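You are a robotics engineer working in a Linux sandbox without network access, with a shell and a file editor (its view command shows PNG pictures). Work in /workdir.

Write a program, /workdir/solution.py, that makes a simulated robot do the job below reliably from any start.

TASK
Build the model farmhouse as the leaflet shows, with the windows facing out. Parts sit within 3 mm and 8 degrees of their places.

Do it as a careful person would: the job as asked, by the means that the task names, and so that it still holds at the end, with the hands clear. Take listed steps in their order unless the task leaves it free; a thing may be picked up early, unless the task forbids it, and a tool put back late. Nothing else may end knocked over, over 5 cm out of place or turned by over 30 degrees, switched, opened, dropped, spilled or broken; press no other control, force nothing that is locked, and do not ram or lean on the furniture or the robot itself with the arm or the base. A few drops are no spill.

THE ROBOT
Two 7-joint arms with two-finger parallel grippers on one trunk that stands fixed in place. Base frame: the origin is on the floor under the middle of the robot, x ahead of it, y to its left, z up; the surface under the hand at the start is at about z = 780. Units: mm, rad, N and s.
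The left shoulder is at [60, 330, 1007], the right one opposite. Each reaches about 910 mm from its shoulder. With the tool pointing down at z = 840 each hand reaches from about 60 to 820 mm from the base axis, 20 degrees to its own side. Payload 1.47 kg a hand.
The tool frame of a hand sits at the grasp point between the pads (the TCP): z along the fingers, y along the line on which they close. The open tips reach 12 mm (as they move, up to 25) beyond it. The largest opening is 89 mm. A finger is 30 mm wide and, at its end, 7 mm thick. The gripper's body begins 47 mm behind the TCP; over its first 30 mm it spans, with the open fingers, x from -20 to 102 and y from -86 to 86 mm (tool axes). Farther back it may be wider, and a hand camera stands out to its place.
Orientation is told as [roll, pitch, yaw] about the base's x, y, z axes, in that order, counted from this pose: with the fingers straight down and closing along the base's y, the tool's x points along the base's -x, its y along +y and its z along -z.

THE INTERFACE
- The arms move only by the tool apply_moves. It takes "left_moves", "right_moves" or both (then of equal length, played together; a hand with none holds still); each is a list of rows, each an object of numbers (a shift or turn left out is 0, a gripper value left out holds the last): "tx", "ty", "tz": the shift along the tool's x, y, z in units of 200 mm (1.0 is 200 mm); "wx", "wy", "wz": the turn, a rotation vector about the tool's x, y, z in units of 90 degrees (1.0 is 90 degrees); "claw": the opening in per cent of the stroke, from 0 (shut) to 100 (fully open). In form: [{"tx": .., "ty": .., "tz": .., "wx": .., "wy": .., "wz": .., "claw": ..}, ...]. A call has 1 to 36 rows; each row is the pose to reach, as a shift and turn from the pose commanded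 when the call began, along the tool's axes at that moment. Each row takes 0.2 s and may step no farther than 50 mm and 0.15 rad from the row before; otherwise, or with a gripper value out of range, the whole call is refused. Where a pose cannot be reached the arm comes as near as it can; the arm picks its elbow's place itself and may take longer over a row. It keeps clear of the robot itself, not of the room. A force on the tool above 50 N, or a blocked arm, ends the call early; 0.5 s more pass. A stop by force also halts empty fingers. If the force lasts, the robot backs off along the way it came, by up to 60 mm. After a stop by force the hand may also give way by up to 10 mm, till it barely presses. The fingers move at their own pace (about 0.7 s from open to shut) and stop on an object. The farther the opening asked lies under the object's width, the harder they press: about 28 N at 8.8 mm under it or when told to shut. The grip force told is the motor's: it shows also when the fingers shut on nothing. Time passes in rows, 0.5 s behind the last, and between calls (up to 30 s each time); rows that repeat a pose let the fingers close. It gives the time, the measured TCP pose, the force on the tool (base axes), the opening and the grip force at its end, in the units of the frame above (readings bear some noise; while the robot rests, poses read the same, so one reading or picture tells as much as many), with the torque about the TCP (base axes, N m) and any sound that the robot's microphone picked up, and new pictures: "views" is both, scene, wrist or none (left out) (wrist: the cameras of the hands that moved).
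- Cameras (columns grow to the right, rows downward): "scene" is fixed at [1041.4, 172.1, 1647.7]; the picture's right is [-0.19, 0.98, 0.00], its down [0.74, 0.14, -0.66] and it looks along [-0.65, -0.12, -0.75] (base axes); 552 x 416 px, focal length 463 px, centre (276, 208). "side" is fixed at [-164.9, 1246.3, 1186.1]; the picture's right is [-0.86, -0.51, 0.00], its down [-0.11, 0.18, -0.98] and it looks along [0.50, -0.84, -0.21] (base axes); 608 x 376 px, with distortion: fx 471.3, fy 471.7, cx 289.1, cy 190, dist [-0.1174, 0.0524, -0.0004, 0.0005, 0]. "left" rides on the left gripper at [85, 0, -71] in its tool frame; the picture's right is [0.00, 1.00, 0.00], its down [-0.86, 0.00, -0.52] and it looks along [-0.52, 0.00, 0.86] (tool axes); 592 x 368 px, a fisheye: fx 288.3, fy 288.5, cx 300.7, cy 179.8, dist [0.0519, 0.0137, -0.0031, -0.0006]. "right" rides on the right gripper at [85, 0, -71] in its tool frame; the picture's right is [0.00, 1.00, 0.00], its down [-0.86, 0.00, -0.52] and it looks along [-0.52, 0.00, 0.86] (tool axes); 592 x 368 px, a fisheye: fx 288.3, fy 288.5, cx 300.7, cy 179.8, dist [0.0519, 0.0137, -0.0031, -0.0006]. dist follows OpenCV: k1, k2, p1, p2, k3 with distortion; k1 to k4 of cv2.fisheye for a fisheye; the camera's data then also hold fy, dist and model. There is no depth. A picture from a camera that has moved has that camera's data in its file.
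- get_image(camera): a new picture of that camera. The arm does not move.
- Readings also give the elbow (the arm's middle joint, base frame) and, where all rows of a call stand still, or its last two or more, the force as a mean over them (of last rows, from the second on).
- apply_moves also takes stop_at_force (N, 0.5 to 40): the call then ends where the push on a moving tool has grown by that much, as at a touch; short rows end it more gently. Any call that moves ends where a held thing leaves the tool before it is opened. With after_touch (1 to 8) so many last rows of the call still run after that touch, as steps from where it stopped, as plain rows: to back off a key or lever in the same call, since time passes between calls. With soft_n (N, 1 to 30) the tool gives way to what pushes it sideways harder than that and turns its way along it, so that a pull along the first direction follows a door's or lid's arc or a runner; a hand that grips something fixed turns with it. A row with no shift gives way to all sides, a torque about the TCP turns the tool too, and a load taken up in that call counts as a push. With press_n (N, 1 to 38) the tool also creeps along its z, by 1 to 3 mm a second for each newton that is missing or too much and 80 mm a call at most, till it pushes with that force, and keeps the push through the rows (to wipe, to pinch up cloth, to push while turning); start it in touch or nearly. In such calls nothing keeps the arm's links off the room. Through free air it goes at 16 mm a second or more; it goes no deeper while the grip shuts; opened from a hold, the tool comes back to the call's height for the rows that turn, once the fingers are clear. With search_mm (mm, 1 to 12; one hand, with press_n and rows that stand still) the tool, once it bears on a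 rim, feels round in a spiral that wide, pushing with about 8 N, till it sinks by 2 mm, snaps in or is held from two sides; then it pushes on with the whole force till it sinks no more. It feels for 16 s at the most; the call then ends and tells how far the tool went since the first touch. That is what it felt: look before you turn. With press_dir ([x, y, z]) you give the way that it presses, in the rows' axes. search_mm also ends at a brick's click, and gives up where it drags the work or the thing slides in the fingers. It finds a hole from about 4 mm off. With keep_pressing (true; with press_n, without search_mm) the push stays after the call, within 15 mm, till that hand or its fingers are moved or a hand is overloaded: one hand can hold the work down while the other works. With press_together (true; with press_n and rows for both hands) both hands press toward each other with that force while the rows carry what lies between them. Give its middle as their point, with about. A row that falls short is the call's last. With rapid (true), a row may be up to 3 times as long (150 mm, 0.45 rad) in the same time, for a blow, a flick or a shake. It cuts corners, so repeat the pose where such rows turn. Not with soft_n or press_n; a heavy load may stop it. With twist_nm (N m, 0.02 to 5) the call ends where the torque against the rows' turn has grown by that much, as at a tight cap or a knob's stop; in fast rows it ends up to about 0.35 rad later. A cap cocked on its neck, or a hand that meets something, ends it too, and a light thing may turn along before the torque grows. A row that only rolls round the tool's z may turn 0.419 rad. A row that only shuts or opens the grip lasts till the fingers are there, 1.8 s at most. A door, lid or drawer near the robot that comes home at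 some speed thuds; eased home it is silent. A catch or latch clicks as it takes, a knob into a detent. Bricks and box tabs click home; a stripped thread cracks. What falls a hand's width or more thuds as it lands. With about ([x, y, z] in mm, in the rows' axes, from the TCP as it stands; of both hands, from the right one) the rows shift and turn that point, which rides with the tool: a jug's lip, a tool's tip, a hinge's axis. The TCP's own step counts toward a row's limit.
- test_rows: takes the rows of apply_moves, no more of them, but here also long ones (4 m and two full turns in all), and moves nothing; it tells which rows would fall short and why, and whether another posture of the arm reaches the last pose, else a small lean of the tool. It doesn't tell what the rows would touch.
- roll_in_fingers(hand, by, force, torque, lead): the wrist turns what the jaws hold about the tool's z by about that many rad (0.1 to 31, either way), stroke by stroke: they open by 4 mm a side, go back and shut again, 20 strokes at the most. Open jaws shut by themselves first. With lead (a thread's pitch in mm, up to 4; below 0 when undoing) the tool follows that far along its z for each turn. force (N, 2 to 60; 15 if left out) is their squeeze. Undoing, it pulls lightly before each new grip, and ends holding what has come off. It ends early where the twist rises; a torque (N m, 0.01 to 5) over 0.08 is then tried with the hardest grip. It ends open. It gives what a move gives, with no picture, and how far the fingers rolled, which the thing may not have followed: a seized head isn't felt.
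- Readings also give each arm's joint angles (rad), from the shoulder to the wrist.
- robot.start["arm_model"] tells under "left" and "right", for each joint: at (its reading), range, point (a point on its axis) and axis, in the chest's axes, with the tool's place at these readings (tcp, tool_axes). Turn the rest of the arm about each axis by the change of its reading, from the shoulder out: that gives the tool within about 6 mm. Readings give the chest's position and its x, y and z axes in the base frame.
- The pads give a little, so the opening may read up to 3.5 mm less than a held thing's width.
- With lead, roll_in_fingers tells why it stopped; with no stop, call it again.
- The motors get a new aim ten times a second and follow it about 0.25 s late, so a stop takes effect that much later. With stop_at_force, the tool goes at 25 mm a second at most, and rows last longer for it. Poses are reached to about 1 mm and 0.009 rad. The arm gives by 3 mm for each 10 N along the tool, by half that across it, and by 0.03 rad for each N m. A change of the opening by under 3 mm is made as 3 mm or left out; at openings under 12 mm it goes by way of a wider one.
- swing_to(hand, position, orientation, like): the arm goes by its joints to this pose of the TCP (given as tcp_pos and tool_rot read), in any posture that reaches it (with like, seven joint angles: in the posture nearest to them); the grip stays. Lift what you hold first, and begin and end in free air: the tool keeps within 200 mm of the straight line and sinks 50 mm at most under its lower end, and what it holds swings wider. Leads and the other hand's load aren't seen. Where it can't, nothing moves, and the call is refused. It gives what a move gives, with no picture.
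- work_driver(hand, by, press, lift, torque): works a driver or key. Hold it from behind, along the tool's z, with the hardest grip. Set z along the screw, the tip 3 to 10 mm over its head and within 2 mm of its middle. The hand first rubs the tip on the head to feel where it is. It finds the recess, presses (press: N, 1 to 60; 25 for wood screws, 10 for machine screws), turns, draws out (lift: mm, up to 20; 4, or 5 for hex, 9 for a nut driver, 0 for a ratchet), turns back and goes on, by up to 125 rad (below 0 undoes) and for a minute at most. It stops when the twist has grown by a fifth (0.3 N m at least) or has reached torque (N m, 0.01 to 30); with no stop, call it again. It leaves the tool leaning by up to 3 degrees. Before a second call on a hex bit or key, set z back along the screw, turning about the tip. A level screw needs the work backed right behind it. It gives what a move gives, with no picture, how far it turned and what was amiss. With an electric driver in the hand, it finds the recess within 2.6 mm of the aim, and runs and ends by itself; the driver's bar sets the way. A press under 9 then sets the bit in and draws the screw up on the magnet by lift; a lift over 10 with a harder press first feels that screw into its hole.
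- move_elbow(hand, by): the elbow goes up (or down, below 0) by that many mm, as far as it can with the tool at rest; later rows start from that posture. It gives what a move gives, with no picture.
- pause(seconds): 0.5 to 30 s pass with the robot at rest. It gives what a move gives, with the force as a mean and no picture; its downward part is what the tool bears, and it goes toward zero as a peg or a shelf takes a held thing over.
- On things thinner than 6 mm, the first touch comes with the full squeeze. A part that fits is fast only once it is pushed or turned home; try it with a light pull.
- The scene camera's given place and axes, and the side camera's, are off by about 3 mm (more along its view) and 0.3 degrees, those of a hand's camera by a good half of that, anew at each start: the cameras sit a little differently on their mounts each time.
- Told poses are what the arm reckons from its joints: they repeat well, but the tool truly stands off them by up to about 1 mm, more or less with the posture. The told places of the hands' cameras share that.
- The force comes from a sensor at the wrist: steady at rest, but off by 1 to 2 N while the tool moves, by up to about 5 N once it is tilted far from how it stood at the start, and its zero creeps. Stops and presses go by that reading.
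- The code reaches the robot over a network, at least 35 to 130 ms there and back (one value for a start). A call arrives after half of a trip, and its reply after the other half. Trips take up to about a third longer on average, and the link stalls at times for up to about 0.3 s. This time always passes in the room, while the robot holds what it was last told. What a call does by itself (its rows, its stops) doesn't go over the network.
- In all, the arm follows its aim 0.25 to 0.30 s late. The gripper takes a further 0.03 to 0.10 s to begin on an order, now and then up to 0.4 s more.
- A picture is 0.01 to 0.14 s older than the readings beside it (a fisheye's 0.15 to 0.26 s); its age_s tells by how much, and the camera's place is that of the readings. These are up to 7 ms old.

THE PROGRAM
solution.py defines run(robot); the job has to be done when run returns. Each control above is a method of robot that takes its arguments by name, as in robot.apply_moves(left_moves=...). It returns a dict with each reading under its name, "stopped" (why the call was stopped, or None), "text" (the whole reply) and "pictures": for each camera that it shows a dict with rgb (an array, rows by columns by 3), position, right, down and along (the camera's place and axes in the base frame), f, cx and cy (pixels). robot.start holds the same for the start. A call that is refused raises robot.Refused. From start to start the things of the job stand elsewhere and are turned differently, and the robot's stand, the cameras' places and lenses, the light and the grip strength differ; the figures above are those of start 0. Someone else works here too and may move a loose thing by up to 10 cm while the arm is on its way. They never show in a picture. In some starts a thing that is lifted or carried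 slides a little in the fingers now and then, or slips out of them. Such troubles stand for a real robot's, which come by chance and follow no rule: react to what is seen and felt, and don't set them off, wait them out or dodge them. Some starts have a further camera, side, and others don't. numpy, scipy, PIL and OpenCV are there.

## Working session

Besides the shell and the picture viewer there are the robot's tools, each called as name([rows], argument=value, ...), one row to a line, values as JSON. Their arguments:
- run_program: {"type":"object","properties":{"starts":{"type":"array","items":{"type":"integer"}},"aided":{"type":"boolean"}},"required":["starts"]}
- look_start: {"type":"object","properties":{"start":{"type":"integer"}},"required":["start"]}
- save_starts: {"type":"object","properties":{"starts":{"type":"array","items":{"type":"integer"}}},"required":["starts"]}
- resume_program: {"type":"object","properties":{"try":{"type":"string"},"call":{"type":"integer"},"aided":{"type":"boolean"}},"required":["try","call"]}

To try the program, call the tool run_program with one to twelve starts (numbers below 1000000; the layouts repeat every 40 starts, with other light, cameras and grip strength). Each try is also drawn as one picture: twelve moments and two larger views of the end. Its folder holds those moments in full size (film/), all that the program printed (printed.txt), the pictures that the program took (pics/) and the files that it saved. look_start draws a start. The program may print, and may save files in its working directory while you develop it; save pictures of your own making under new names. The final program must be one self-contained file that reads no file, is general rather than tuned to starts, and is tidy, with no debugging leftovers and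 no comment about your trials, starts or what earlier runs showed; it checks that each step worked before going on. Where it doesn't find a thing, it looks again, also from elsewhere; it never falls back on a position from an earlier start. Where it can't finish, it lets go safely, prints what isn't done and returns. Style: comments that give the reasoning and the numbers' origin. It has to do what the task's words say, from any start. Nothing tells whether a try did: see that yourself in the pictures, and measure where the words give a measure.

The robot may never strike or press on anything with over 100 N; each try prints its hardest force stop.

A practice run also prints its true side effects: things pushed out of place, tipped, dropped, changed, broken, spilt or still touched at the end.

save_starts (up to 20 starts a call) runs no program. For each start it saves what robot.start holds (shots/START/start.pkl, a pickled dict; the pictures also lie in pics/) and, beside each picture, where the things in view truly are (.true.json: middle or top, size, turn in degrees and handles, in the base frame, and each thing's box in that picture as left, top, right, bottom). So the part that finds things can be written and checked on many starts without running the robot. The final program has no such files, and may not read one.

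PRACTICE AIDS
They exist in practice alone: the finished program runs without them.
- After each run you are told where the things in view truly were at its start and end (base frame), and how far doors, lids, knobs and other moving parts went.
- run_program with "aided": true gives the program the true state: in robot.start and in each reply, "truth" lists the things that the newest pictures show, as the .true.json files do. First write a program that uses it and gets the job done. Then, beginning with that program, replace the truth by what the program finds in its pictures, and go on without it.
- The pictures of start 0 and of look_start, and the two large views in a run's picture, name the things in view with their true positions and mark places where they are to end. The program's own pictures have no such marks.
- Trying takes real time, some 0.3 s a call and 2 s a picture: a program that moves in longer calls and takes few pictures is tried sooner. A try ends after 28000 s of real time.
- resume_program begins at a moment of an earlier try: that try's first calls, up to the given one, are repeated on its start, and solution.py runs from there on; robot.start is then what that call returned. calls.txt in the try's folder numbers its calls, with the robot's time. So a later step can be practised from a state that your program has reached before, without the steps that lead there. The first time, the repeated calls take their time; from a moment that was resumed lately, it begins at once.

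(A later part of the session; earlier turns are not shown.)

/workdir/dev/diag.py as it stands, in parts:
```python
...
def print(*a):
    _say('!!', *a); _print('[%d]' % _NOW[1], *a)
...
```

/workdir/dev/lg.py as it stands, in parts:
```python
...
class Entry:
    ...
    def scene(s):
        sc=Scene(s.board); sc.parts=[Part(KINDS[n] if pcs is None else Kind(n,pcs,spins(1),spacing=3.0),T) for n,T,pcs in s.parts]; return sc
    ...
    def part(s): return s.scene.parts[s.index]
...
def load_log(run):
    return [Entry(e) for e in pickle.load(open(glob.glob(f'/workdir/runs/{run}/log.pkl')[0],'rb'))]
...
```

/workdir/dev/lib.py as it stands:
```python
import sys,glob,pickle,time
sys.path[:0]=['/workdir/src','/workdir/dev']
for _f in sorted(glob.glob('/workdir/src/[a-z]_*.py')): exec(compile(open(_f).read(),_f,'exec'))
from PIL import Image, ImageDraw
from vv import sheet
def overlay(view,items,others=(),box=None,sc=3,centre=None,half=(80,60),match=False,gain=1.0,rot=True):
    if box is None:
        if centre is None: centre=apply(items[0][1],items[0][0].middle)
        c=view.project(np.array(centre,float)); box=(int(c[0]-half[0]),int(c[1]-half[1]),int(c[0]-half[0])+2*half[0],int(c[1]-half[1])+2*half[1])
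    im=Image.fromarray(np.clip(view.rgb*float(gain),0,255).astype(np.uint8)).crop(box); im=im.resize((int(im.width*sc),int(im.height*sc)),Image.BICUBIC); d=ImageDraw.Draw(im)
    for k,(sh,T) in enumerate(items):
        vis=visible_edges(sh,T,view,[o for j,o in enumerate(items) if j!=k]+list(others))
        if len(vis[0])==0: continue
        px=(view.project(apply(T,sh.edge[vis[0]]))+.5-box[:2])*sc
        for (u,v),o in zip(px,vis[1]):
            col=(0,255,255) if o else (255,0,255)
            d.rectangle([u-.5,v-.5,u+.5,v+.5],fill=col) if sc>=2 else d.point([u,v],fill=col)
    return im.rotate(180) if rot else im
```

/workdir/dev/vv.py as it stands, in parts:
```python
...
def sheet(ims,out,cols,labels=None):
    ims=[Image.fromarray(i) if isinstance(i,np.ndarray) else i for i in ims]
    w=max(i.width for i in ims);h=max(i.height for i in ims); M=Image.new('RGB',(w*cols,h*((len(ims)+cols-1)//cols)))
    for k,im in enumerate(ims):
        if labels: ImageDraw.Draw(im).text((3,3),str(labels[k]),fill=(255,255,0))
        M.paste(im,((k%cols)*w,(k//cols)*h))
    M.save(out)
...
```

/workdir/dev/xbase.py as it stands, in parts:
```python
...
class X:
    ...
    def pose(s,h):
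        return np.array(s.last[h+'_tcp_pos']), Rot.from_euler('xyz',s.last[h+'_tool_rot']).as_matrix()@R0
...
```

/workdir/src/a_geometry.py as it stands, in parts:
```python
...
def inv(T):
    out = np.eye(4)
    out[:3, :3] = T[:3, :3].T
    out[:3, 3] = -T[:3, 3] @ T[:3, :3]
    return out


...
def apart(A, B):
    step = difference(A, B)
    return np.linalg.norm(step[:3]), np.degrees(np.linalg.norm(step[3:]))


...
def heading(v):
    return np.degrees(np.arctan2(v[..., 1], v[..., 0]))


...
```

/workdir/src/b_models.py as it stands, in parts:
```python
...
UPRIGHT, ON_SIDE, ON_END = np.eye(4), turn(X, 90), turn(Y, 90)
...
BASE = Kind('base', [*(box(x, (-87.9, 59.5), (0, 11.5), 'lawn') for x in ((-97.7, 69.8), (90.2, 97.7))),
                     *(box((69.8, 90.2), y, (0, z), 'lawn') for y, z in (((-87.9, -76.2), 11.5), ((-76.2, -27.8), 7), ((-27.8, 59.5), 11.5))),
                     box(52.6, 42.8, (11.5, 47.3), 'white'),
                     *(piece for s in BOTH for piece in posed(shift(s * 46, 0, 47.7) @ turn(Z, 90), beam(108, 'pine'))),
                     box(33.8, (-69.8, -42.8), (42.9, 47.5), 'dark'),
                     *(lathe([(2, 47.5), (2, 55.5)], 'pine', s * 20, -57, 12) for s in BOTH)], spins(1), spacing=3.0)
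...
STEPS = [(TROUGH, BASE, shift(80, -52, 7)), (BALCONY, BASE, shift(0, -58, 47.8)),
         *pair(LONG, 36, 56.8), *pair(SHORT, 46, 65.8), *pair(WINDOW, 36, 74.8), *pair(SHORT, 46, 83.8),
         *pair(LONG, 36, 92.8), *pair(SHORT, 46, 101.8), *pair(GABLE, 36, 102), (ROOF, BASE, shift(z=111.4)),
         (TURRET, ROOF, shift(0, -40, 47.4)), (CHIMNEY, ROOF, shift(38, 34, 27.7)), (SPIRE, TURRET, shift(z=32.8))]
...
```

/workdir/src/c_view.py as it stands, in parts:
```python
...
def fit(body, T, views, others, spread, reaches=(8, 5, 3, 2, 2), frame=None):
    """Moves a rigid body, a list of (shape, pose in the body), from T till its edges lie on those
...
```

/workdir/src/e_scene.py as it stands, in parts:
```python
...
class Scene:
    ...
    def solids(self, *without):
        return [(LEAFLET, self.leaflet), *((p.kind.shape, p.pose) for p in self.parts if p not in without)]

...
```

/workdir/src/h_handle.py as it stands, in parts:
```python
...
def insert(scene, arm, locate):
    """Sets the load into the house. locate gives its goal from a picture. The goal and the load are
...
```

```bash
cd /workdir; cut -c1-150 runs/013_start13/diag.txt | head -190 | sed 's/confirm/c/; s/stopped in row/row/; s/-0\.0/0/g; s/ 0\.0/ 0/g'
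```

```text
[  49| 28] FIND 12 views; missing []
[  82| 30] GRASP right trough at 489 -313 797 cost 1.1 gap 54 tilt 0/0 lean 0 tip 4 0 6 -> 513 -231 796 real 111
[  87| 32]   c trough 0.47 0.7 1.2 1.4 / -0.6 0.5 -1.1
[  91| 33]   lower -0.2 off 0.3 0.9 0 / 0 0 0 F 0.3 0.5 -0.5 -
[  96| 37]   load 0.36 -0.8 0 0.6 / 0 -0.8 0 gap 45.9
[  96| 37]   c base 0.70 0.1 0.3 0.2 / -0.1 -0.2 -0.1
[  99| 38]   load 0.27 0.5 0 -0.3 / 0 0.1 -0.1 gap 45.9
[  99| 38]   c base 0.66 0 0.4 0.4 / 0.1 0 0.1
[ 103| 40]   lower 0.5 off -0.4 0.5 0 / -0.2 0.2 0.2 F 0.3 0.1 -0.4 row 14
[ 107| 43]   c base 0.69 0.1 -0.2 -0.2 / -0.1 0.1 0
[ 107| 43]   c trough 0.44 -0.2 0 0.4 / 0.4 0.3 -0.1
[ 107| 43] PLACED trough seen off by -0.7 -0.8 0.9 / -0.4 0.3 0 house 564.7 -150.0 789.3 -89.8
[ 107| 43] GRASP right balcony at 425 -336 800 cost 0.8 gap 80 tilt 0/0 lean 0 tip 0 4 9 -> 507 -150 837 real 146
[ 111| 45]   c balcony 0.60 1.0 0.5 0.8 / 0 -0.2 0.1
[ 115| 46]   lower 0 off 0.1 -0.9 0 / 0.1 0.3 0 F 0.3 0.4 -0.3 -
[ 121| 50]   load 0.61 -0.3 0 0.7 / 0.1 -0.4 -0.1 gap 72.1
[ 121| 50]   c house 0.74 0.1 -0.2 -0.1 / -0.1 0.3 -0.1
[ 123| 51]   load 0.62 0.2 0 -0.1 / 0 -0.2 0 gap 72.1
[ 123| 51]   c house 0.71 -0.1 0.1 -0.1 / -0.1 0.1 0
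[ 128| 53]   lower 0.6 off 0.6 -0.2 0 / -0.2 0.4 0 F 0.2 0.4 0.3 row 16
[ 132| 56]   c house 0.73 0.3 0 -0.1 / 0.1 -0.1 0
[ 132| 56]   c balcony 0.58 0.3 -0.2 -0.1 / -0.5 -1.1 0.4
[ 132| 56] PLACED balcony seen off by 0.5 0.6 0.8 / 0.6 -0.8 0.4 house 565.0 -150.2 789.1 -89.8
[ 132| 56] GRASP right long beam at 462 162 795 cost 0.6 gap 22 tilt 0/0 lean 0 tip 0 0 -3 -> 529 -150 846 real 187
[ 132| 57]   test_rows: right hand would fall short: row 7, 8 (row 7: joint 1 at its end (1 is at the shoulder); short by 19.0 mm and 0 rad; another
[ 132| 58]   test_rows: right hand would fall short: row 7, 8, 9, 10 (row 7: joint 1 at its end (1 is at the shoulder); short by 22.0 mm and 0 rad; 
[ 132| 59]   test_rows: right hand would fall short: row 8, 9, 10, 11 (row 8: joint 1 at its end (1 is at the shoulder); short by 26.0 mm and 0 rad;
[ 137| 61]   c long beam 0.68 -0.2 -0.9 1.2 / -0.1 0.2 0.2
[ 140| 62]   lower 0.5 off 0.8 0.7 0 / -0.1 0 0.2 F 0.4 0.5 -0.2 -
[ 147| 66]   load 0.51 -0.3 -0.1 -1.0 / 0 0.2 0 gap 13.9
[ 147| 66]   c house 0.67 -1.2 -0.4 -0.2 / -0.1 -0.1 0
[ 150| 67]   load 0.53 -0.1 0.1 0 / 0 0 -0.1 gap 13.9
[ 150| 67]   c house 0.63 0.3 0.3 -0.4 / 0.1 -0.1 0
[ 154| 69]   lower 1.0 off 0.1 0.1 0 / 0.3 0.1 0.4 F 0.1 0.6 -0.2 row 13
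[ 158| 72]   c house 0.66 0 -0.1 -0.1 / -0.1 0.1 0.1
[ 158| 72]   c long beam 0.63 -0.2 -0.3 0 / -0.9 0.5 -0.1
[ 158| 72] PLACED long beam seen off by 0 -0.1 1.0 / -0.5 -0.5 0.3 house 564.1 -150.4 788.4 -89.8
[ 158| 72] GRASP right long beam at 465 243 798 cost 1.2 gap 22 tilt 15/15 lean 0 tip -1 0 -5 -> 600 -150 845 real 224
[ 162| 74]   c long beam 0.71 0.2 -1.0 0.1 / -0.1 -0.5 0.1
[ 166| 75]   lower 0.1 off 0.4 0 0 / -0.1 -0.2 0 F 0 0.1 -0.7 -
[ 172| 79]   load 0.53 -0.8 0 -0.4 / 0 0.5 0 gap 13.9
[ 172| 79]   c house 0.60 0.3 -0.1 0.8 / -0.1 0.1 0.1
[ 175| 80]   load 0.50 -0.1 0 0.2 / -0.1 -0.2 0.1 gap 13.9
[ 175| 80]   c house 0.60 -0.1 -0.1 0.4 / 0.2 0 -0.1
[ 180| 82]   lower 0.3 off 0.4 -0.6 0 / -0.3 -0.1 -0.2 F 0 0.1 -0.1 row 16
[ 184| 85]   c house 0.60 0 -0.3 -0.3 / -0.1 0 0
[ 184| 85]   c long beam 0.63 0 -0.3 0.1 / -0.4 -0.2 0
[ 184| 85] PLACED long beam seen off by 0.7 0.4 0.8 / 0.3 -0.6 -0.2 house 564.2 -150.9 789.3 -89.8
[ 184| 85] GRASP right short beam at 443 11 796 cost 0.3 gap 22 tilt 0/0 lean 0 tip 0 0 -6 -> 564 -197 855 real 263
[ 188| 87]   c short beam 0.71 -0.2 0.1 1.5 / -0.1 0.1 0.3
[ 192| 88]   lower 0 off 0.2 0.8 0 / 0 0 -0.1 F 0 0.3 -0.3 -
[ 197| 92]   load 0.50 -0.4 0 0.4 / 0 -0.1 -0.1 gap 13.9
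[ 197| 92]   c house 0.67 -0.1 0.3 -0.6 / 0.2 0.5 0.1
[ 200| 93]   load 0.48 0.1 0 0 / 0 0.1 0 gap 13.9
[ 200| 93]   c house 0.65 0.1 0.3 0.3 / 0.1 -0.2 -0.1
[ 204| 95]   lower 0.4 off 0.3 0.5 0 / -0.2 0 -0.3 F -0.1 0.1 0.4 row 15
[ 208| 98]   c house 0.65 0 -0.1 -0.3 / 0 0.1 0
[ 208| 98]   c short beam 0.69 0.3 -0.1 0 / 0.6 -0.4 -0.1
[ 208| 98] PLACED short beam seen off by -0.5 0.5 0.7 / 0.6 0.3 -0.4 house 564.0 -150.2 788.6 -89.9
[ 208| 98] GRASP right short beam at 462 80 796 cost 0.4 gap 22 tilt 0/1 lean 0 tip 0 0 -6 -> 564 -104 854 real 300
[ 212|100]   c short beam 0.69 0.5 -0.4 1.1 / -0.2 0 0.2
[ 216|101]   lower 1.0 off -0.2 -0.3 0 / 0.1 0.2 0.2 F 0.2 0.5 -0.3 -
[ 220|105]   load 0.51 0 0 -0.3 / 0 0.1 -0.1 gap 13.9
[ 220|105]   c house 0.66 0.1 0.2 0.1 / -0.1 -0.1 -0.1
[ 223|106]   load 0.47 0.1 -0.1 -0.1 / 0 0.1 0.1 gap 13.9
[ 223|106]   c house 0.64 0.3 -0.1 0.1 / -0.1 -0.2 0
[ 227|108]   lower 2.8 off -0.6 -0.1 0 / 0.2 0 0.4 F 0.2 0.6 -0.4 row 11
[ 228|109]   load 0.48 0 0 0 / 0 0 0 gap 13.9
[ 228|109]   c house 0.64 -0.2 -0.3 0 / 0.1 -0.1 0.1
[ 233|111]   lower 0.4 off 0 -0.1 0 / -0.3 0 -0.3 F -0.1 0.3 0 row 15
[ 237|114]   c house 0.66 -0.1 -0.1 0 / 0 0.1 0
[ 237|114]   c short beam 0.70 0.4 -0.2 0 / 0.1 -0.2 0
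[ 237|114] PLACED short beam seen off by 0.4 0.5 0.4 / 0.2 -0.2 -0.3 house 564.3 -150.6 788.9 -89.8
[ 237|114] GRASP right window beam at 570 69 798 cost 0.3 gap 22 tilt 0/0 lean 0 tip 0 0 -7 -> 529 -151 864 real 346
[ 242|116]   c window beam 0.62 0.7 1.1 0.1 / 0.6 0 0.1
[ 246|117]   lower 0 off 0.5 0.5 0 / -0.1 -0.2 0.1 F 0.7 0.4 -0.1 -
[ 251|121]   load 0.49 0.4 0.7 -0.4 / 0 0.7 0 gap 15.3
[ 251|121]   c house 0.58 -0.4 0.5 -0.1 / 0.3 -0.2 0
[ 254|122]   load 0.48 -0.5 0 0.4 / 0 -0.2 0 gap 15.3
[ 254|122]   c house 0.58 0 0.2 0.2 / 0 0 0
[ 258|124]   lower 0.7 off 0.5 0.1 0 / 0.2 0.2 -0.1 F 0.4 0 -0.1 row 13
[ 262|127]   c house 0.57 0.1 -0.2 0 / 0 -0.1 0
[ 262|127]   c window beam 0.57 -0.3 -0.2 0 / 0 0.4 0
[ 262|127] PLACED window beam seen off by -0.2 0.2 0.8 / -0.8 0.1 -0.1 house 564.2 -149.8 789.0 -89.8
[ 265|129] GRASP left window beam at 571 235 799 cost 3.0 gap 22 tilt 15/15 lean 0 tip -1 0 -5 -> 600 -150 864 real 385
[ 268|131]   c window beam 0.60 0.8 0.2 0.4 / 0.5 0 0
[ 272|132]   lower -0.7 off -0.5 1.0 0 / 0.1 0.3 -0.1 F 0.1 0.2 0.1 -
[ 281|136]   load 0.43 -0.6 0.6 -0.3 / 0 0.1 0.2 gap 15.3
[ 281|136]   c house 0.53 1.5 0.3 0.8 / 0 0 -0.1
[ 284|137]   load 0.44 -0.2 0.1 0.5 / 0 0 0 gap 15.3
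[ 284|137]   c house 0.55 0 0 0.5 / 0 0.1 -0.1
[ 288|139]   lower 0.5 off 0.5 0.2 0 / 0.2 0 0.4 F -0.1 0.1 0.7 row 15
[ 293|142]   c house 0.51 0.1 -0.1 -0.5 / -0.1 0.2 0.2
[ 293|142]   c window beam 0.54 0.1 -0.1 0 / -1.0 -0.2 0.3
[ 293|142] PLACED window beam seen off by 0 0.4 1.3 / 0.4 -0.8 0.4 house 565.6 -149.7 789.7 -89.8
[ 297|144] GRASP right short beam at 461 120 796 cost 0.9 gap 22 tilt 0/0 lean 0 tip 0 0 -6 -> 566 -196 873 real 428
[ 301|146]   c short beam 0.68 0.4 0.2 1.7 / -0.1 -0.1 0.3
[ 305|147]   lower -0.6 off 0.1 0.1 0 / 0.1 0 -0.2 F 0.2 0.2 -0.3 -
[ 310|151]   load 0.53 -0.4 -0.1 0.1 / 0 -0.2 -0.1 gap 13.9
[ 310|151]   c house 0.52 -1.8 -0.4 -1.4 / -0.4 0.3 0.3
[ 313|152]   load 0.52 0 0 0 / 0 0 0 gap 13.9
[ 313|152]   c house 0.53 0.1 0.1 0.2 / 0 0 0.1
[ 317|154]   lower 3.7 off -0.3 -0.4 0 / 0.1 -0.1 -0.2 F 0.3 0.1 -0.2 row 12
[ 319|155]   load 0.52 0 0 0 / 0 0 0 gap 13.9
[ 319|155]   c house 0.54 0 0 -0.2 / -0.1 -0.3 -0.2
[ 324|157]   lower 0.4 off 0.8 -0.1 0 / 0.2 0 -0.1 F 0.3 0.3 0.5 row 15
[ 328|160]   c house 0.54 0 -0.1 0.2 / 0.1 0.1 0
[ 328|160]   c short beam 0.63 0 -0.2 0.1 / 0.1 -0.1 0
[ 328|160] PLACED short beam seen off by 0 0.7 0.5 / 0.2 0.2 -0.1 house 563.7 -150.4 788.4 -89.7
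[ 328|160] GRASP right short beam at 426 -178 797 cost 0.5 gap 22 tilt 0/0 lean 0 tip 0 0 -6 -> 564 -104 872 real 473
[ 331|162]   c short beam 0.68 -0.1 0.3 1.4 / -0.3 -0.1 0.2
[ 335|163]   lower -0.4 off -0.1 0.7 0 / -0.3 0 0 F 0 0.6 -0.4 -
[ 341|167]   load 0.55 0.1 -0.1 0.5 / 0 -0.2 -0.1 gap 13.9
[ 341|167]   c house 0.54 0.8 0 0.7 / 0 0 0
[ 344|168]   load 0.56 0.1 0 -0.1 / 0 0.1 0 gap 13.9
[ 344|168]   c house 0.52 -0.1 0.1 -0.4 / 0.1 0 0
[ 348|170]   lower 0.5 off 1.1 0.2 0 / -0.1 0 0.2 F 0.1 0.2 0.7 row 15
[ 353|173]   c house 0.54 -0.1 -0.2 0.1 / 0 0.1 0
[ 353|173]   c short beam 0.71 0.1 -0.2 -0.1 / -0.2 -0.2 0.1
[ 353|173] PLACED short beam seen off by -0.1 1.2 0.3 / 0.3 -0.3 0.3 house 564.4 -150.5 788.8 -89.7
[ 356|175] GRASP left long beam at 642 263 798 cost 1.6 gap 22 tilt 15/15 lean 0 tip -1 0 -5 -> 529 -150 882 real 513
[ 360|177]   c long beam 0.67 0.2 0.4 0.5 / 0 -0.1 -0.1
[ 364|178]   lower -0.2 off 0.2 -0.1 0 / 0.2 0.1 0 F 0.1 -0.1 0.2 -
[ 370|182]   load 0.52 0.1 -0.1 0 / 0 0.3 0 gap 13.9
[ 370|182]   c house 0.51 0.6 0.5 1.0 / 0.1 -0.4 -0.3
[ 372|183]   load 0.52 0 0 0.1 / 0 -0.1 0 gap 13.9
[ 372|183]   c house 0.51 0 0.1 0.1 / 0 -0.1 0
[ 377|185]   lower 0 off 0.1 -0.2 0 / -0.1 0.1 -0.2 F 0.1 0.1 0.6 row 16
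[ 382|188]   c house 0.51 -0.1 0.2 -0.2 / 0 -0.1 0
[ 382|188]   c long beam 0.66 -0.2 0.2 -0.1 / -0.1 -0.3 -0.1
[ 382|188] PLACED long beam seen off by 0.1 0.1 0.1 / 0.1 -0.2 -0.4 house 565.3 -149.7 789.9 -90.0
[ 386|190] GRASP right long beam at 447 291 798 cost 2.6 gap 22 tilt 15/15 lean 0 tip 1 0 -3 -> 601 -150 883 real 553
[ 391|192]   c long beam 0.65 -0.7 -0.2 0.2 / -0.3 -0.2 0.2
[ 396|193]   lower -0.3 off 0.5 -0.9 0 / 0 0.1 0.2 F -0.5 0.7 -0.6 -
[ 403|197]   load 0.55 -0.3 -0.1 0.6 / 0 -0.2 -0.1 gap 13.9
[ 403|197]   c house 0.48 -0.8 -1.2 0.1 / -0.3 0.3 0.3
[ 405|198]   load 0.54 -0.5 0 0.7 / 0 -0.9 -0.1 gap 13.9
[ 405|198]   c house 0.47 0.5 0.5 -0.1 / -0.1 0.2 0
[ 410|200]   lower 0 off 0.4 0.5 0 / -0.1 -0.2 -0.2 F -0.3 0.1 0.7 row 16
[ 414|203]   c house 0.47 -0.1 -0.5 -0.2 / -0.1 -0.1 -0.1
[ 414|203]   c long beam 0.63 0 -0.6 -0.3 / -0.1 0.3 -0.2
[ 414|203] PLACED long beam seen off by -0.4 0.5 -0.2 / -0.2 -0.1 -0.3 house 564.6 -151.2 789.6 -89.8
[ 414|203] GRASP right short beam at 619 70 799 cost 1.1 gap 22 tilt 15/15 lean 0 tip 1 0 -5 -> 565 -197 892 real 590
[ 417|205]   c short beam 0.65 -0.2 -2.0 -1.0 / -0.9 0.1 0.2
[ 421|206]   lower -0.3 off -0.4 0.2 0 / 0.1 0.1 0.1 F 0.2 0.5 -0.3 -
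[ 428|210]   load 0.56 -0.4 -0.1 1.1 / 0 0.3 -0.1 gap 13.9
[ 428|210]   c house 0.48 -0.2 1.0 -0.6 / 0.1 0.1 0.1
[ 430|211]   load 0.59 -0.2 0 0.2 / 0 0 0 gap 13.9
[ 430|211]   c house 0.51 -0.2 -0.2 -0.1 / 0 0 0
[ 435|213]   lower 0.1 off 0.4 0.2 0 / 0.2 0.3 0.3 F 0.5 0.6 1.1 row 15
[ 439|216]   c house 0.46 0.4 -0.3 -0.1 / 0 0 0
[ 439|216]   c short beam 0.63 0.5 -0.3 -0.1 / -0.9 -1.0 0
[ 439|216] PLACED short beam seen off by -0.3 0.4 0.2 / 0.7 -0.7 0.3 house 564.5 -150.6 788.7 -89.7
[ 443|218] GRASP left short beam at 646 151 797 cost 2.0 gap 22 tilt 15/15 lean 0 tip -1 0 -3 -> 565 -104 890 real 627
[ 446|220]   c short beam 0.73 0.9 0.4 1.1 / 0.2 0.2 0.1
[ 450|221]   lower 0 off -0.2 -0.9 0 / -0.2 0 0.1 F 0 -0.1 0 -
[ 455|225]   load 0.46 -0.1 0 -0.1 / 0 0 0.1 gap 13.9
[ 455|225]   c house 0.47 0.6 1.4 1.1 / -0.1 -0.1 -0.3
[ 458|226]   load 0.39 -0.2 0 0.2 / 0 -0.2 0 gap 13.9
[ 458|226]   c house 0.48 0.1 0.1 -0.1 / 0 0 0
[ 463|228]   lower -0.2 off 0.2 -0.5 0 / -0.1 0 -0.4 F 0.2 0.3 0.9 row 16
[ 467|231]   c house 0.45 0.1 0 -0.1 / 0.1 -0.1 0
[ 467|231]   c short beam 0.70 0.2 0 0 / 0.3 -0.2 0.1
[ 467|231] PLACED short beam seen off by 0.5 0.4 -0.1 / 0.1 0.1 -0.3 house 565.7 -149.2 789.6 -90.1
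[ 472|233] GRASP right gable at 463 -459 809 cost 0.7 gap 22 tilt 0/0 lean 0 tip 0 0 8 -> 530 -149 892 real 659
[ 476|235]   c gable 0.69 -1.4 0.2 -0.3 / 0.5 0.1 0.2
[ 480|236]   lower -0.3 off 0.2 -0.2 0 / 0 0.1 0.2 F 0.2 0.5 -0.2 -
[ 486|240]   load 0.61 1.3 0 -0.6 / 0 0.4 0 gap 13.9
[ 486|240]   c house 0.48 -1.1 -1.4 -0.7 / 0.1 0.4 0.2
[ 488|241]   load 0.62 0 0 0 / 0 -0.1 -0.1 gap 13.9
[ 488|241]   c house 0.44 -0.1 0.4 0.1 / 0.1 0 0
[ 493|243]   lower -0.2 off 0.7 0.1 0 / 0.1 -0.1 0.1 F 0.4 0.3 1.0 row 16
[ 497|246]   c house 0.45 0.2 0 -0.2 / -0.1 0.1 0
[ 497|246]   c gable 0.61 -0.1 -1.8 -0.3 / 1.2 -0.3 -0.1
[ 497|246] PLACED gable seen off by 1.3 0.5 -0.3 / 0.4 1.4 0 house 564.2 -150.0 788.7 -89.9
[ 497|246] GRASP right gable at 415 -526 809 cost 0.2 gap 22 tilt 0/1 lean 0 tip 0 0 8 -> 601 -149 890 real 690
[ 501|248]   c gable 0.65 -0.2 -0.3 0 / -0.2 0.1 0.2
[ 505|249]   lower 0 off 0.4 0.4 0 / -0.1 -0.1 0 F 0.1 0.8 -0.4 -
[ 512|253]   load 0.58 1.2 0.1 -0.2 / 0.1 0.3 -0.1 gap 13.9
[ 512|253]   c house 0.43 -0.1 0.2 -1.0 / 0.2 0.2 -0.2
[ 514|254]   load 0.59 -0.1 0 0.1 / 0 0 -0.1 gap 13.9
[ 514|254]   c house 0.37 0.4 -0.5 0.3 / -0.2 -0.1 0
[ 519|256]   lower 1.1 off 0.3 -0.3 0 / 0.4 0 0 F 0 0.8 0.6 row 15
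[ 523|259]   c house 0.41 0.3 0 0 / 0 0.1 0.1
[ 523|259]   c gable 0.59 -0.1 -0.3 -0.1 / 0.1 -0.8 -0.2
[ 523|259] PLACED gable seen off by 0.4 0.1 1.2 / 0.9 0.5 -0.3 house 564.5 -150.4 787.9 -90.0
[ 523|259] GRASP right roof at 623 -489 820 cost 0.3 gap 24 tilt 0/1 lean 0 tip 0 0 35 -> 566 -150 899 real 721
[ 528|261]   c roof 0.67 0.2 0.4 0.2 / -0.2 0.1 0.2
[ 532|262]   lower 0.2 off 0.3 -0.2 0 / -0.1 -0.1 -0.1 F -0.1 0.3 -0.1 -
[ 538|266]   load 0.65 -0.2 -0.1 -0.1 / 0 -0.2 -0.1 gap 16.0
```

View /workdir/runs/013_start0/film.png

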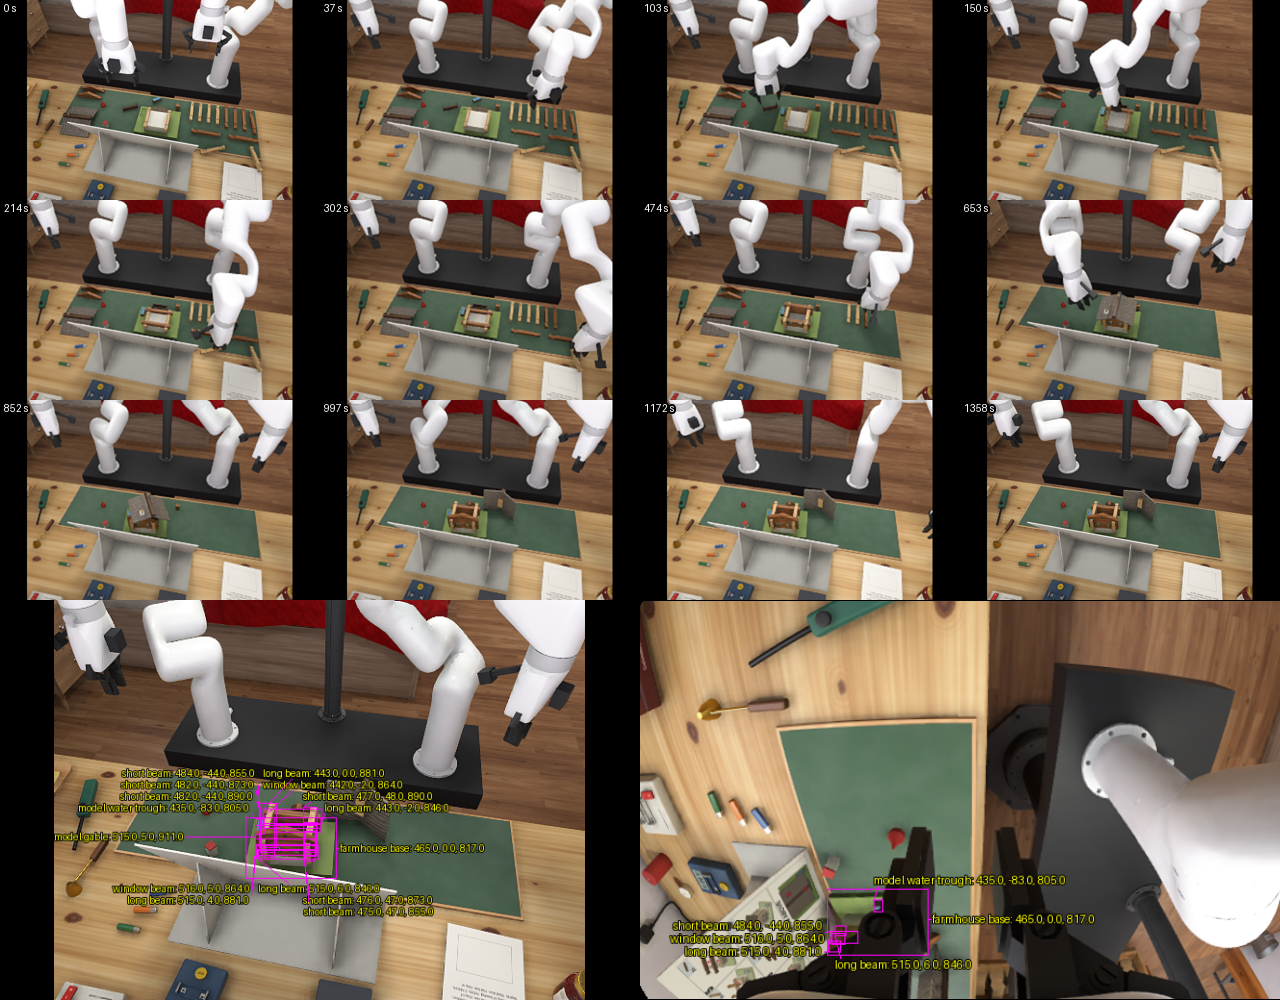

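```bash
cd /workdir; grep -A8 "GRASP right roof" runs/013_start13/diag.txt | head -12 | cut -c1-120;  grep -A12 "roof at" runs/013_start0/diag.txt | head -13| cut -c1-120; grep -B18 "catches" runs/013_start0/diag.txt | cut -c1-100; python - <<'EOF'
import sys; sys.path.insert(0,'/workdir/dev')
from lg import *
ims=[]
for run in ('013_start13','013_start0'):
    L=[e for e in load_log(run) if e.what=='confirm' and e.name=='house' and len(e.parts)<=5][:3]
    for e in L[:3]: ims.append(overlay(e.view,[(e.part.kind.shape,e.part.pose)],e.scene.solids(e.part),box=(76,0,526,368),sc=1))
sheet(ims,'/tmp/a.png',3)
EOF
```

```text
[ 523|259] GRASP right roof at 623 -489 820 cost 0.3 gap 24 tilt 0/1 lean 0 tip 0 0 35 -> 566 -150 899 real 721
[ 528|261]   confirm roof 0.67 0.2 0.4 0.2 / -0.2 0.1 0.2
[ 532|262]   lower 0.2 off 0.3 -0.2 0.0 / -0.1 -0.1 -0.1 F -0.1 0.3 -0.1 -
[ 538|266]   load 0.65 -0.2 -0.1 -0.1 / -0.0 -0.2 -0.1 gap 16.0
[ 538|266]   confirm house 0.26 -0.0 -0.3 1.4 / -0.1 0.0 0.2
[ 541|267]   load 0.64 -0.1 -0.0 0.0 / -0.0 0.1 -0.1 gap 16.0
[ 541|267]   confirm house 0.29 -0.2 0.2 0.1 / 0.0 0.2 0.2
[ 546|269]   lower 0.8 off 0.6 0.2 -0.0 / -0.1 0.1 0.2 F 0.2 0.0 0.3 stopped in row 13
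[ 550|272]   confirm house 0.21 0.0 0.0 0.0 / 0.0 0.0 0.0
--
[ 718|362] GRASP right roof at 567 -149 929 cost 0.6 gap 24 tilt 1/0 lean 0 tip 0 0 35 -> 564 -150 900 real 923
[ 721|364]   confirm roof 0.61 0.2 -0.1 -1.4 / 0.3 -1.0 -0.5
[ 602|296] GRASP right roof at 510 -306 815 cost 1.0 gap 24 tilt 3/1 lean 0 tip 0 0 35 -> 463 54 901 real 818
[ 605|298]   confirm roof 0.70 -0.2 -0.0 0.5 / 0.2 0.1 0.0
[ 608|299]   lower 0.2 off 0.0 -1.0 0.0 / -0.3 -0.1 0.2 F -0.1 0.3 -0.4 -
[ 616|303]   load 0.59 1.2 -0.1 -0.4 / -0.0 0.1 -0.1 gap 16.0
[ 616|303]   confirm house 0.26 -1.2 1.1 0.3 / -0.1 0.3 0.1
[ 619|304]   load 0.61 -0.0 -0.1 0.0 / -0.0 -0.0 -0.0 gap 16.0
[ 619|304]   confirm house 0.31 0.5 0.1 0.1 / -0.0 0.3 -0.1
[ 624|306]   lower 0.4 off 0.1 -0.2 -0.0 / -0.1 0.0 0.1 F 0.0 0.4 -0.2 stopped in row 15
[ 628|309]   confirm house 0.19 0.0 0.0 0.0 / 0.0 0.0 0.0
[ 628|309] !! the house is no longer where it was
[ 653|319] FIND 3 views; missing ['house']
[ 700|345] FIND 12 views; missing ['house']
[ 745|373] FIND 12 views; missing ['house', 'roof']
[ 218|101]   lower -0.4 off -0.0 0.1 0.0 / 0.2 0.3 0.2 F -0.3 0.5 -0.1 -
[ 226|105]   load 0.41 0.1 -0.0 0.2 / -0.1 -0.0 0.2 gap 13.9
[ 226|105]   confirm house 0.65 -0.3 -0.1 0.1 / 0.0 0.1 -0.0
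[ 228|106]   load 0.47 0.2 -0.1 -0.3 / -0.1 0.0 -0.0 gap 13.9
[ 228|106]   confirm house 0.62 0.2 0.0 0.1 / 0.0 -0.1 -0.1
[ 232|108]   lower 3.4 off 0.3 0.2 -0.0 / -0.1 -0.1 0.2 F -0.2 0.6 -0.1 stopped in row 10
[ 234|109]   load 0.47 0.1 0.0 -0.1 / -0.0 -0.0 -0.0 gap 13.9
[ 234|109]   confirm house 0.62 -0.2 -0.0 -0.0 / -0.1 0.0 -0.0
[ 238|111]   lower 2.4 off 0.3 -0.0 0.0 / 0.4 -0.1 0.3 F -0.2 0.3 0.0 stopped in row 11
[ 239|112]   load 0.45 0.0 0.0 -0.0 / -0.0 0.0 0.0 gap 13.9
[ 239|112]   confirm house 0.62 0.1 -0.2 -0.2 / 0.0 -0.0 0.0
[ 243|114]   lower 3.0 off 0.2 -0.0 0.0 / 0.1 -0.1 0.3 F -0.3 0.8 0.0 stopped in row 11
[ 245|115]   load 0.46 0.0 0.0 -0.0 / -0.0 0.0 -0.0 gap 13.9
[ 245|115]   confirm house 0.61 -0.3 -0.2 -0.2 / 0.1 -0.1 0.0
[ 249|117]   lower 4.3 off 0.4 -0.2 0.0 / -0.1 0.0 -0.3 F -0.3 0.8 -0.1 stopped in row 12
[ 250|118]   load 0.47 -0.0 0.0 0.0 / -0.1 0.0 -0.0 gap 13.9
[ 250|118]   confirm house 0.61 0.3 0.4 0.3 / -0.0 0.0 -0.1
[ 254|120]   lower 3.4 off -0.1 -0.3 0.0 / 0.0 -0.0 -0.2 F -0.5 0.6 0.2 stopped in row 12
[ 256|121] !! the short beam catches on the way into its place
```

View /tmp/a.png

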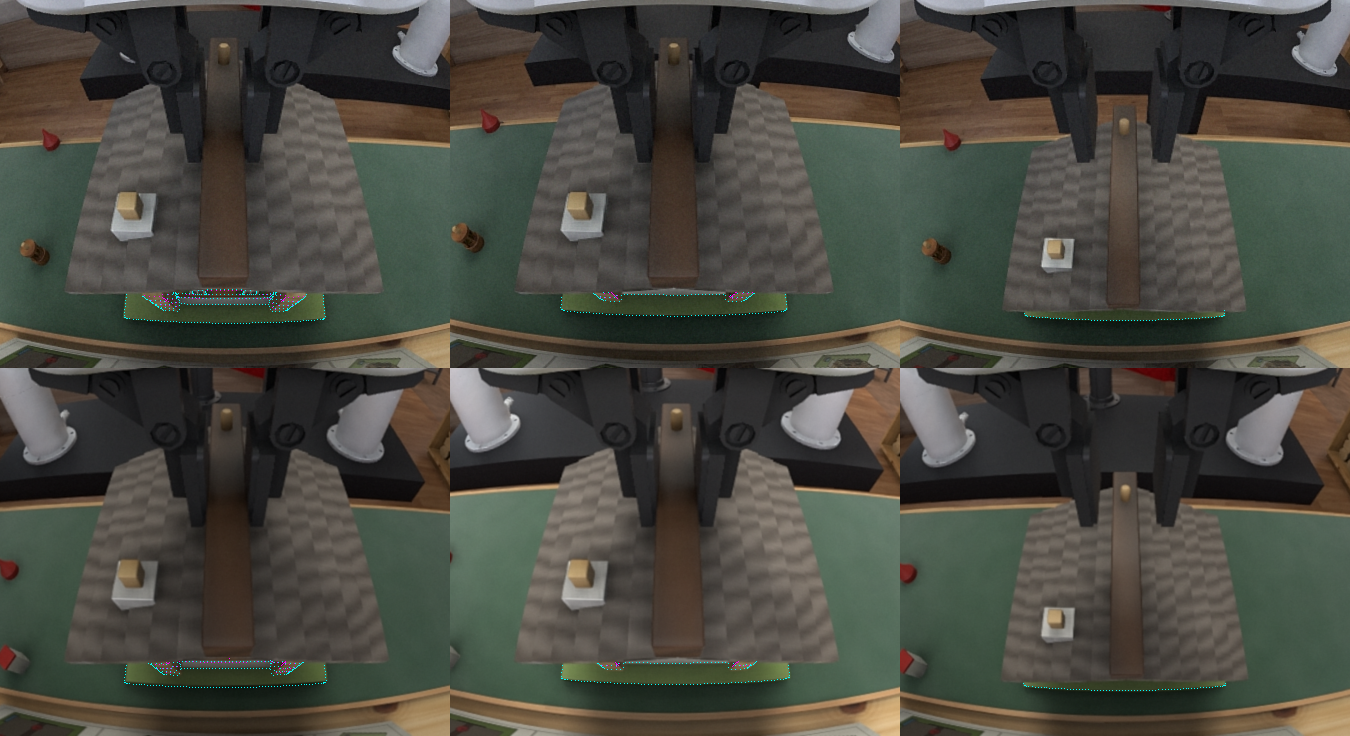

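```bash
cd /workdir; grep -E "PLACED|GRASP" runs/013_start0/diag.txt | head -14 | cut -c1-130; python - <<'EOF'
import sys; sys.path.insert(0,'/workdir/dev')
from lg import *
L=load_log('013_start0'); ims=[]
for c in (106,109):
    e=[e for e in L if e.call==c and e.what=='confirm'][0]; sc=e.scene; H=e.part
    load=min((p for p in sc.parts if p is not H),key=lambda p:apart(p.pose,e.tool)[0])
    print('load in house',(inv(H.pose)@load.pose)[:3,3].round(1),'tool x in house',(inv(H.pose)@e.tool)[:3,0].round(2))
    for k,_,pl in STEPS[2:4]:
        T=fit([(k.shape,UPRIGHT)],H.pose@pl,[e.view],[(load.kind.shape,load.pose),(BASE.shape,H.pose)],np.array([2,2,.1,.1,.1,2]),(3,2,2))
        print(' ',k.name,(inv(H.pose)@T)[:3,3].round(2),heading((inv(H.pose)@T)[:3,0]).round(2))
    if c==106:
        ims.append(overlay(e.view,[(H.kind.shape,H.pose),(load.kind.shape,load.pose)],box=(200,20,400,300),sc=3.4))
        ims.append(overlay(e.view,[],box=(200,20,400,300),sc=3.4))
sheet(ims,'/tmp/a.png',2)
EOF
```

```text
[  45| 28] GRASP left trough at 317 24 798 cost 0.5 gap 54 tilt 0/0 lean 0 tip -4 0 6 -> 410 -25 797 real 76
[ 100| 41] PLACED trough seen off by 0.4 -0.6 0.6 / -0.0 0.3 -0.4 house 461.9 54.6 789.8 -89.9
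[ 100| 41] GRASP left balcony at 387 -96 799 cost 0.8 gap 80 tilt 0/0 lean 0 tip 0 0 9 -> 404 54 837 real 130
[ 127| 54] PLACED balcony seen off by 0.0 -0.0 0.5 / 0.1 0.4 -0.4 house 461.8 54.9 790.0 -90.0
[ 127| 54] GRASP left long beam at 369 487 798 cost 1.4 gap 22 tilt 15/15 lean 0 tip -0 0 -0 -> 426 55 847 real 173
[ 164| 73] PLACED long beam seen off by 0.2 0.6 0.7 / -0.1 -0.4 0.1 house 461.9 55.2 790.2 -89.8
[ 164| 73] GRASP left long beam at 357 449 798 cost 1.1 gap 22 tilt 15/15 lean 0 tip -1 0 -3 -> 498 55 847 real 231
[ 211| 98] PLACED long beam seen off by -0.3 -0.4 0.0 / 0.7 0.0 -0.3 house 462.1 55.2 789.9 -89.8
[ 211| 98] GRASP left short beam at 548 309 798 cost 0.4 gap 22 tilt 0/0 lean 0 tip 0 0 -7 -> 462 9 856 real 309
[ 268|128] GRASP left short beam at 462 -93 799 cost 0.1 gap 22 tilt 0/0 lean 0 tip 0 0 -9 -> 462 9 856 real 397
[ 296|144] PLACED short beam seen off by 0.4 0.8 0.1 / -0.1 0.3 0.1 house 461.6 54.8 789.8 -89.8
[ 296|144] GRASP left short beam at 555 484 798 cost 0.5 gap 22 tilt 0/0 lean 0 tip 0 0 -6 -> 461 101 856 real 438
[ 329|160] PLACED short beam seen off by 0.3 0.8 0.2 / 0.4 0.4 -0.1 house 462.0 55.6 789.7 -89.9
[ 329|160] GRASP left window beam at 467 275 798 cost 0.3 gap 22 tilt 0/1 lean 0 tip 0 0 -7 -> 426 55 865 real 479
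load in house [45.9 -0.  80.7] tool x in house [ 0.01 -1.   -0.  ]
  long beam [ -0.52 -35.39  56.8 ] 0.18
  long beam [-0.5  36.06 56.81] 179.72
load in house [45.9  0.1 80.4] tool x in house [-0.   -1.    0.01]
  long beam [ -0.39 -35.79  56.78] 0.3
  long beam [-0.17 35.51 56.81] -179.89
```

View /tmp/a.png

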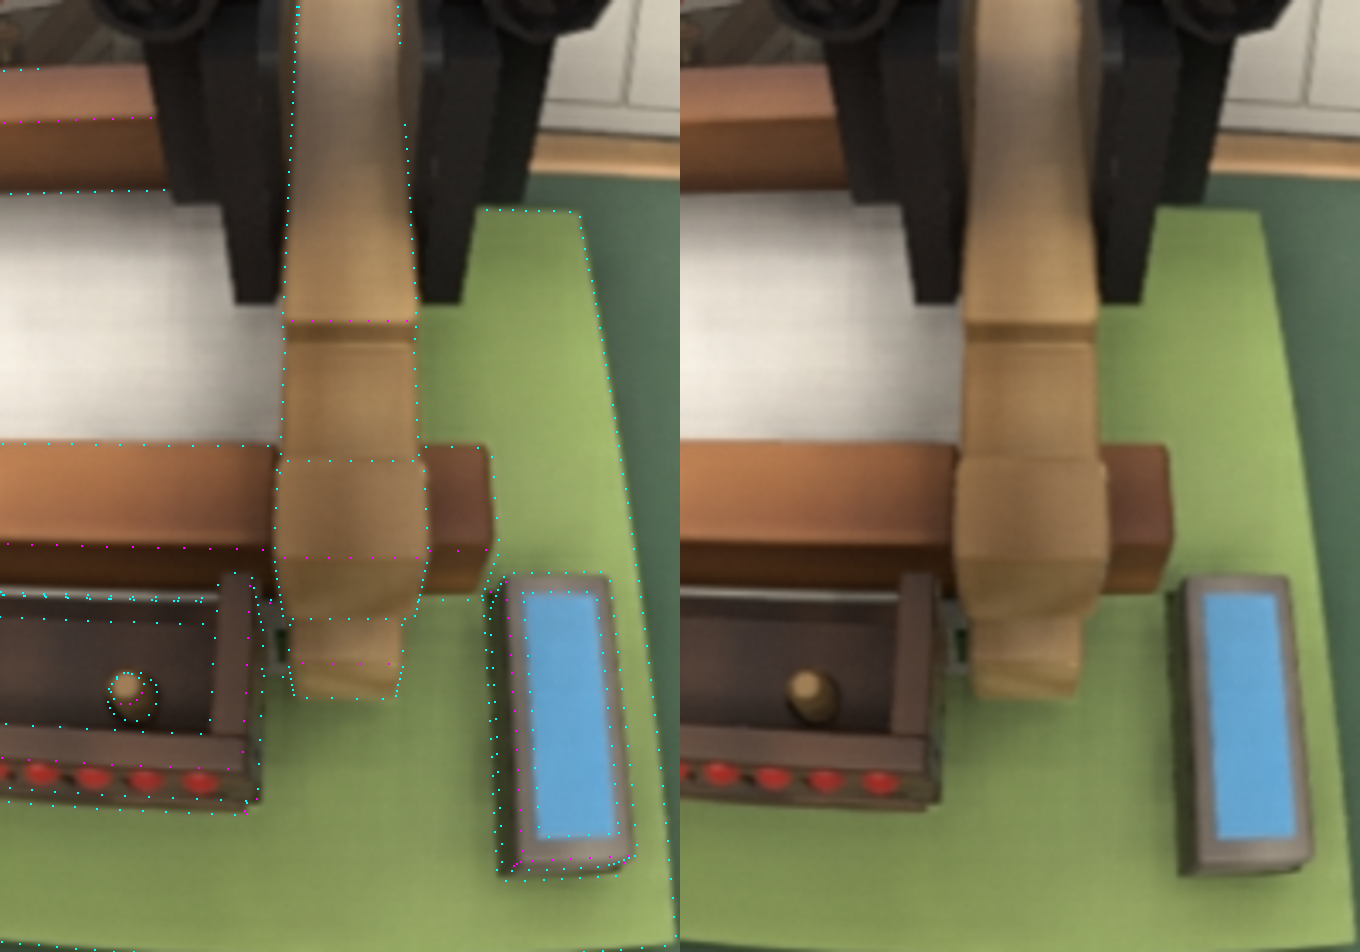

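```bash
cd /workdir; for r in 013_start0 013_start13; do grep test_rows runs/$r/diag.txt | sed 's/.*(row [0-9]*: //; s/short by.*//' | sort | uniq -c; done; sed -n '/PLACED balcony/,/GRASP left short/p' runs/013_start0/diag.txt | grep -v -E "confirm|load" | cut -c1-260 | head -24; python - <<'EOF'
import pickle
S=pickle.load(open('/workdir/shots/0/start.pkl','rb'))
for h in ('left','right'):
    print([(round(j['range'][0],2),round(j['range'][1],2)) for j in S['arm_model'][h]['joints']] if 'joints' in S['arm_model'][h] else S['arm_model'][h])
    print([(j['at'],j['point'],j['axis']) for j in S['arm_model'][h]['joints']])
EOF
```

```text
      3 joint 1 at its end (1 is at the shoulder); 
[ 127| 54] PLACED balcony seen off by 0.0 -0.0 0.5 / 0.1 0.4 -0.4 house 461.8 54.9 790.0 -90.0
[ 127| 54] GRASP left long beam at 369 487 798 cost 1.4 gap 22 tilt 15/15 lean 0 tip -0 0 -0 -> 426 55 847 real 173
[ 135| 57]   lower 0.0 off 0.5 -0.4 0.0 / 0.1 -0.1 0.0 F 0.0 0.4 0.0 -
[ 148| 64]   lower 2.9 off 0.2 -0.5 0.0 / 0.1 -0.2 -0.1 F 0.1 0.3 -0.1 stopped in row 12
[ 154| 67]   lower 4.4 off -0.1 -0.6 -0.0 / -0.3 -0.1 -0.3 F -0.2 0.0 0.6 stopped in row 11
[ 159| 70]   lower 1.5 off 0.0 -0.4 0.0 / 0.0 0.1 0.2 F 0.1 0.7 0.6 stopped in row 12
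[ 164| 73] PLACED long beam seen off by 0.2 0.6 0.7 / -0.1 -0.4 0.1 house 461.9 55.2 790.2 -89.8
[ 164| 73] GRASP left long beam at 357 449 798 cost 1.1 gap 22 tilt 15/15 lean 0 tip -1 0 -3 -> 498 55 847 real 231
[ 172| 76]   lower 0.4 off 0.6 -0.8 0.0 / -0.1 0.0 -0.1 F -0.3 0.7 0.2 -
[ 184| 83]   lower 2.7 off -0.3 0.1 -0.0 / -0.1 -0.1 -0.1 F -0.1 0.6 0.0 stopped in row 11
[ 190| 86]   lower 3.4 off -0.1 0.3 -0.0 / -0.3 -0.0 -0.1 F -0.2 0.4 0.2 stopped in row 11
[ 195| 89]   lower 3.5 off 0.5 0.8 0.0 / -0.4 0.0 0.4 F -0.4 0.5 -0.2 stopped in row 12
[ 201| 92]   lower 3.7 off 0.6 -0.3 0.0 / 0.1 -0.2 -0.1 F -0.5 0.4 0.2 stopped in row 10
[ 207| 95]   lower 0.0 off 0.2 -0.3 0.0 / -0.2 -0.2 -0.1 F -0.1 0.4 0.4 stopped in row 14
[ 211| 98] PLACED long beam seen off by -0.3 -0.4 0.0 / 0.7 0.0 -0.3 house 462.1 55.2 789.9 -89.8
[ 211| 98] GRASP left short beam at 548 309 798 cost 0.4 gap 22 tilt 0/0 lean 0 tip 0 0 -7 -> 462 9 856 real 309
{'at': [1.12661, -0.65799, -0.43197, 2.04291, -0.26285, 1.70588, -2.39896], 'range': [[-3.05433, 3.05433], [-2.02458, 2.05949], [-3.05433, 3.05433], [-0.05236, 3.15905], [-3.05433, 3.05433], [-1.65806, 3.10669], [-3.05433, 3.05433]], 'point': [[60.0, 330.0, 0.0], [60.0, 330.0, 0.0], [-17.0, 491.8, 231.8], [19.1, 467.2, 261.0], [275.6, 259.7, 381.3], [275.6, 259.7, 381.3], [331.8, 208.5, 284.3]], 'axis': [[0.0, 0.0, -1.0], [0.903, 0.4297, 0.0], [0.2628, -0.5522, -0.7912], [0.6777, 0.6893, -0.256], [-0.7311, 0.6688, -0.1347], [0.6748, 0.738, 0.0016], [-0.0011, -0.0011, 1.0]], 'slides': [False, False, False, False, False, False, False], 'tcp': [331.9, 208.7, 134.5], 'tool_axes': [[-1.0, -0.0019, -0.0011], [-0.0019, 1.0, 0.0011], [0.0011, 0.0011, -1.0]]}Traceback (most recent call last):
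  File "<stdin>", line 5, in <module>
KeyError: 'joints'
```

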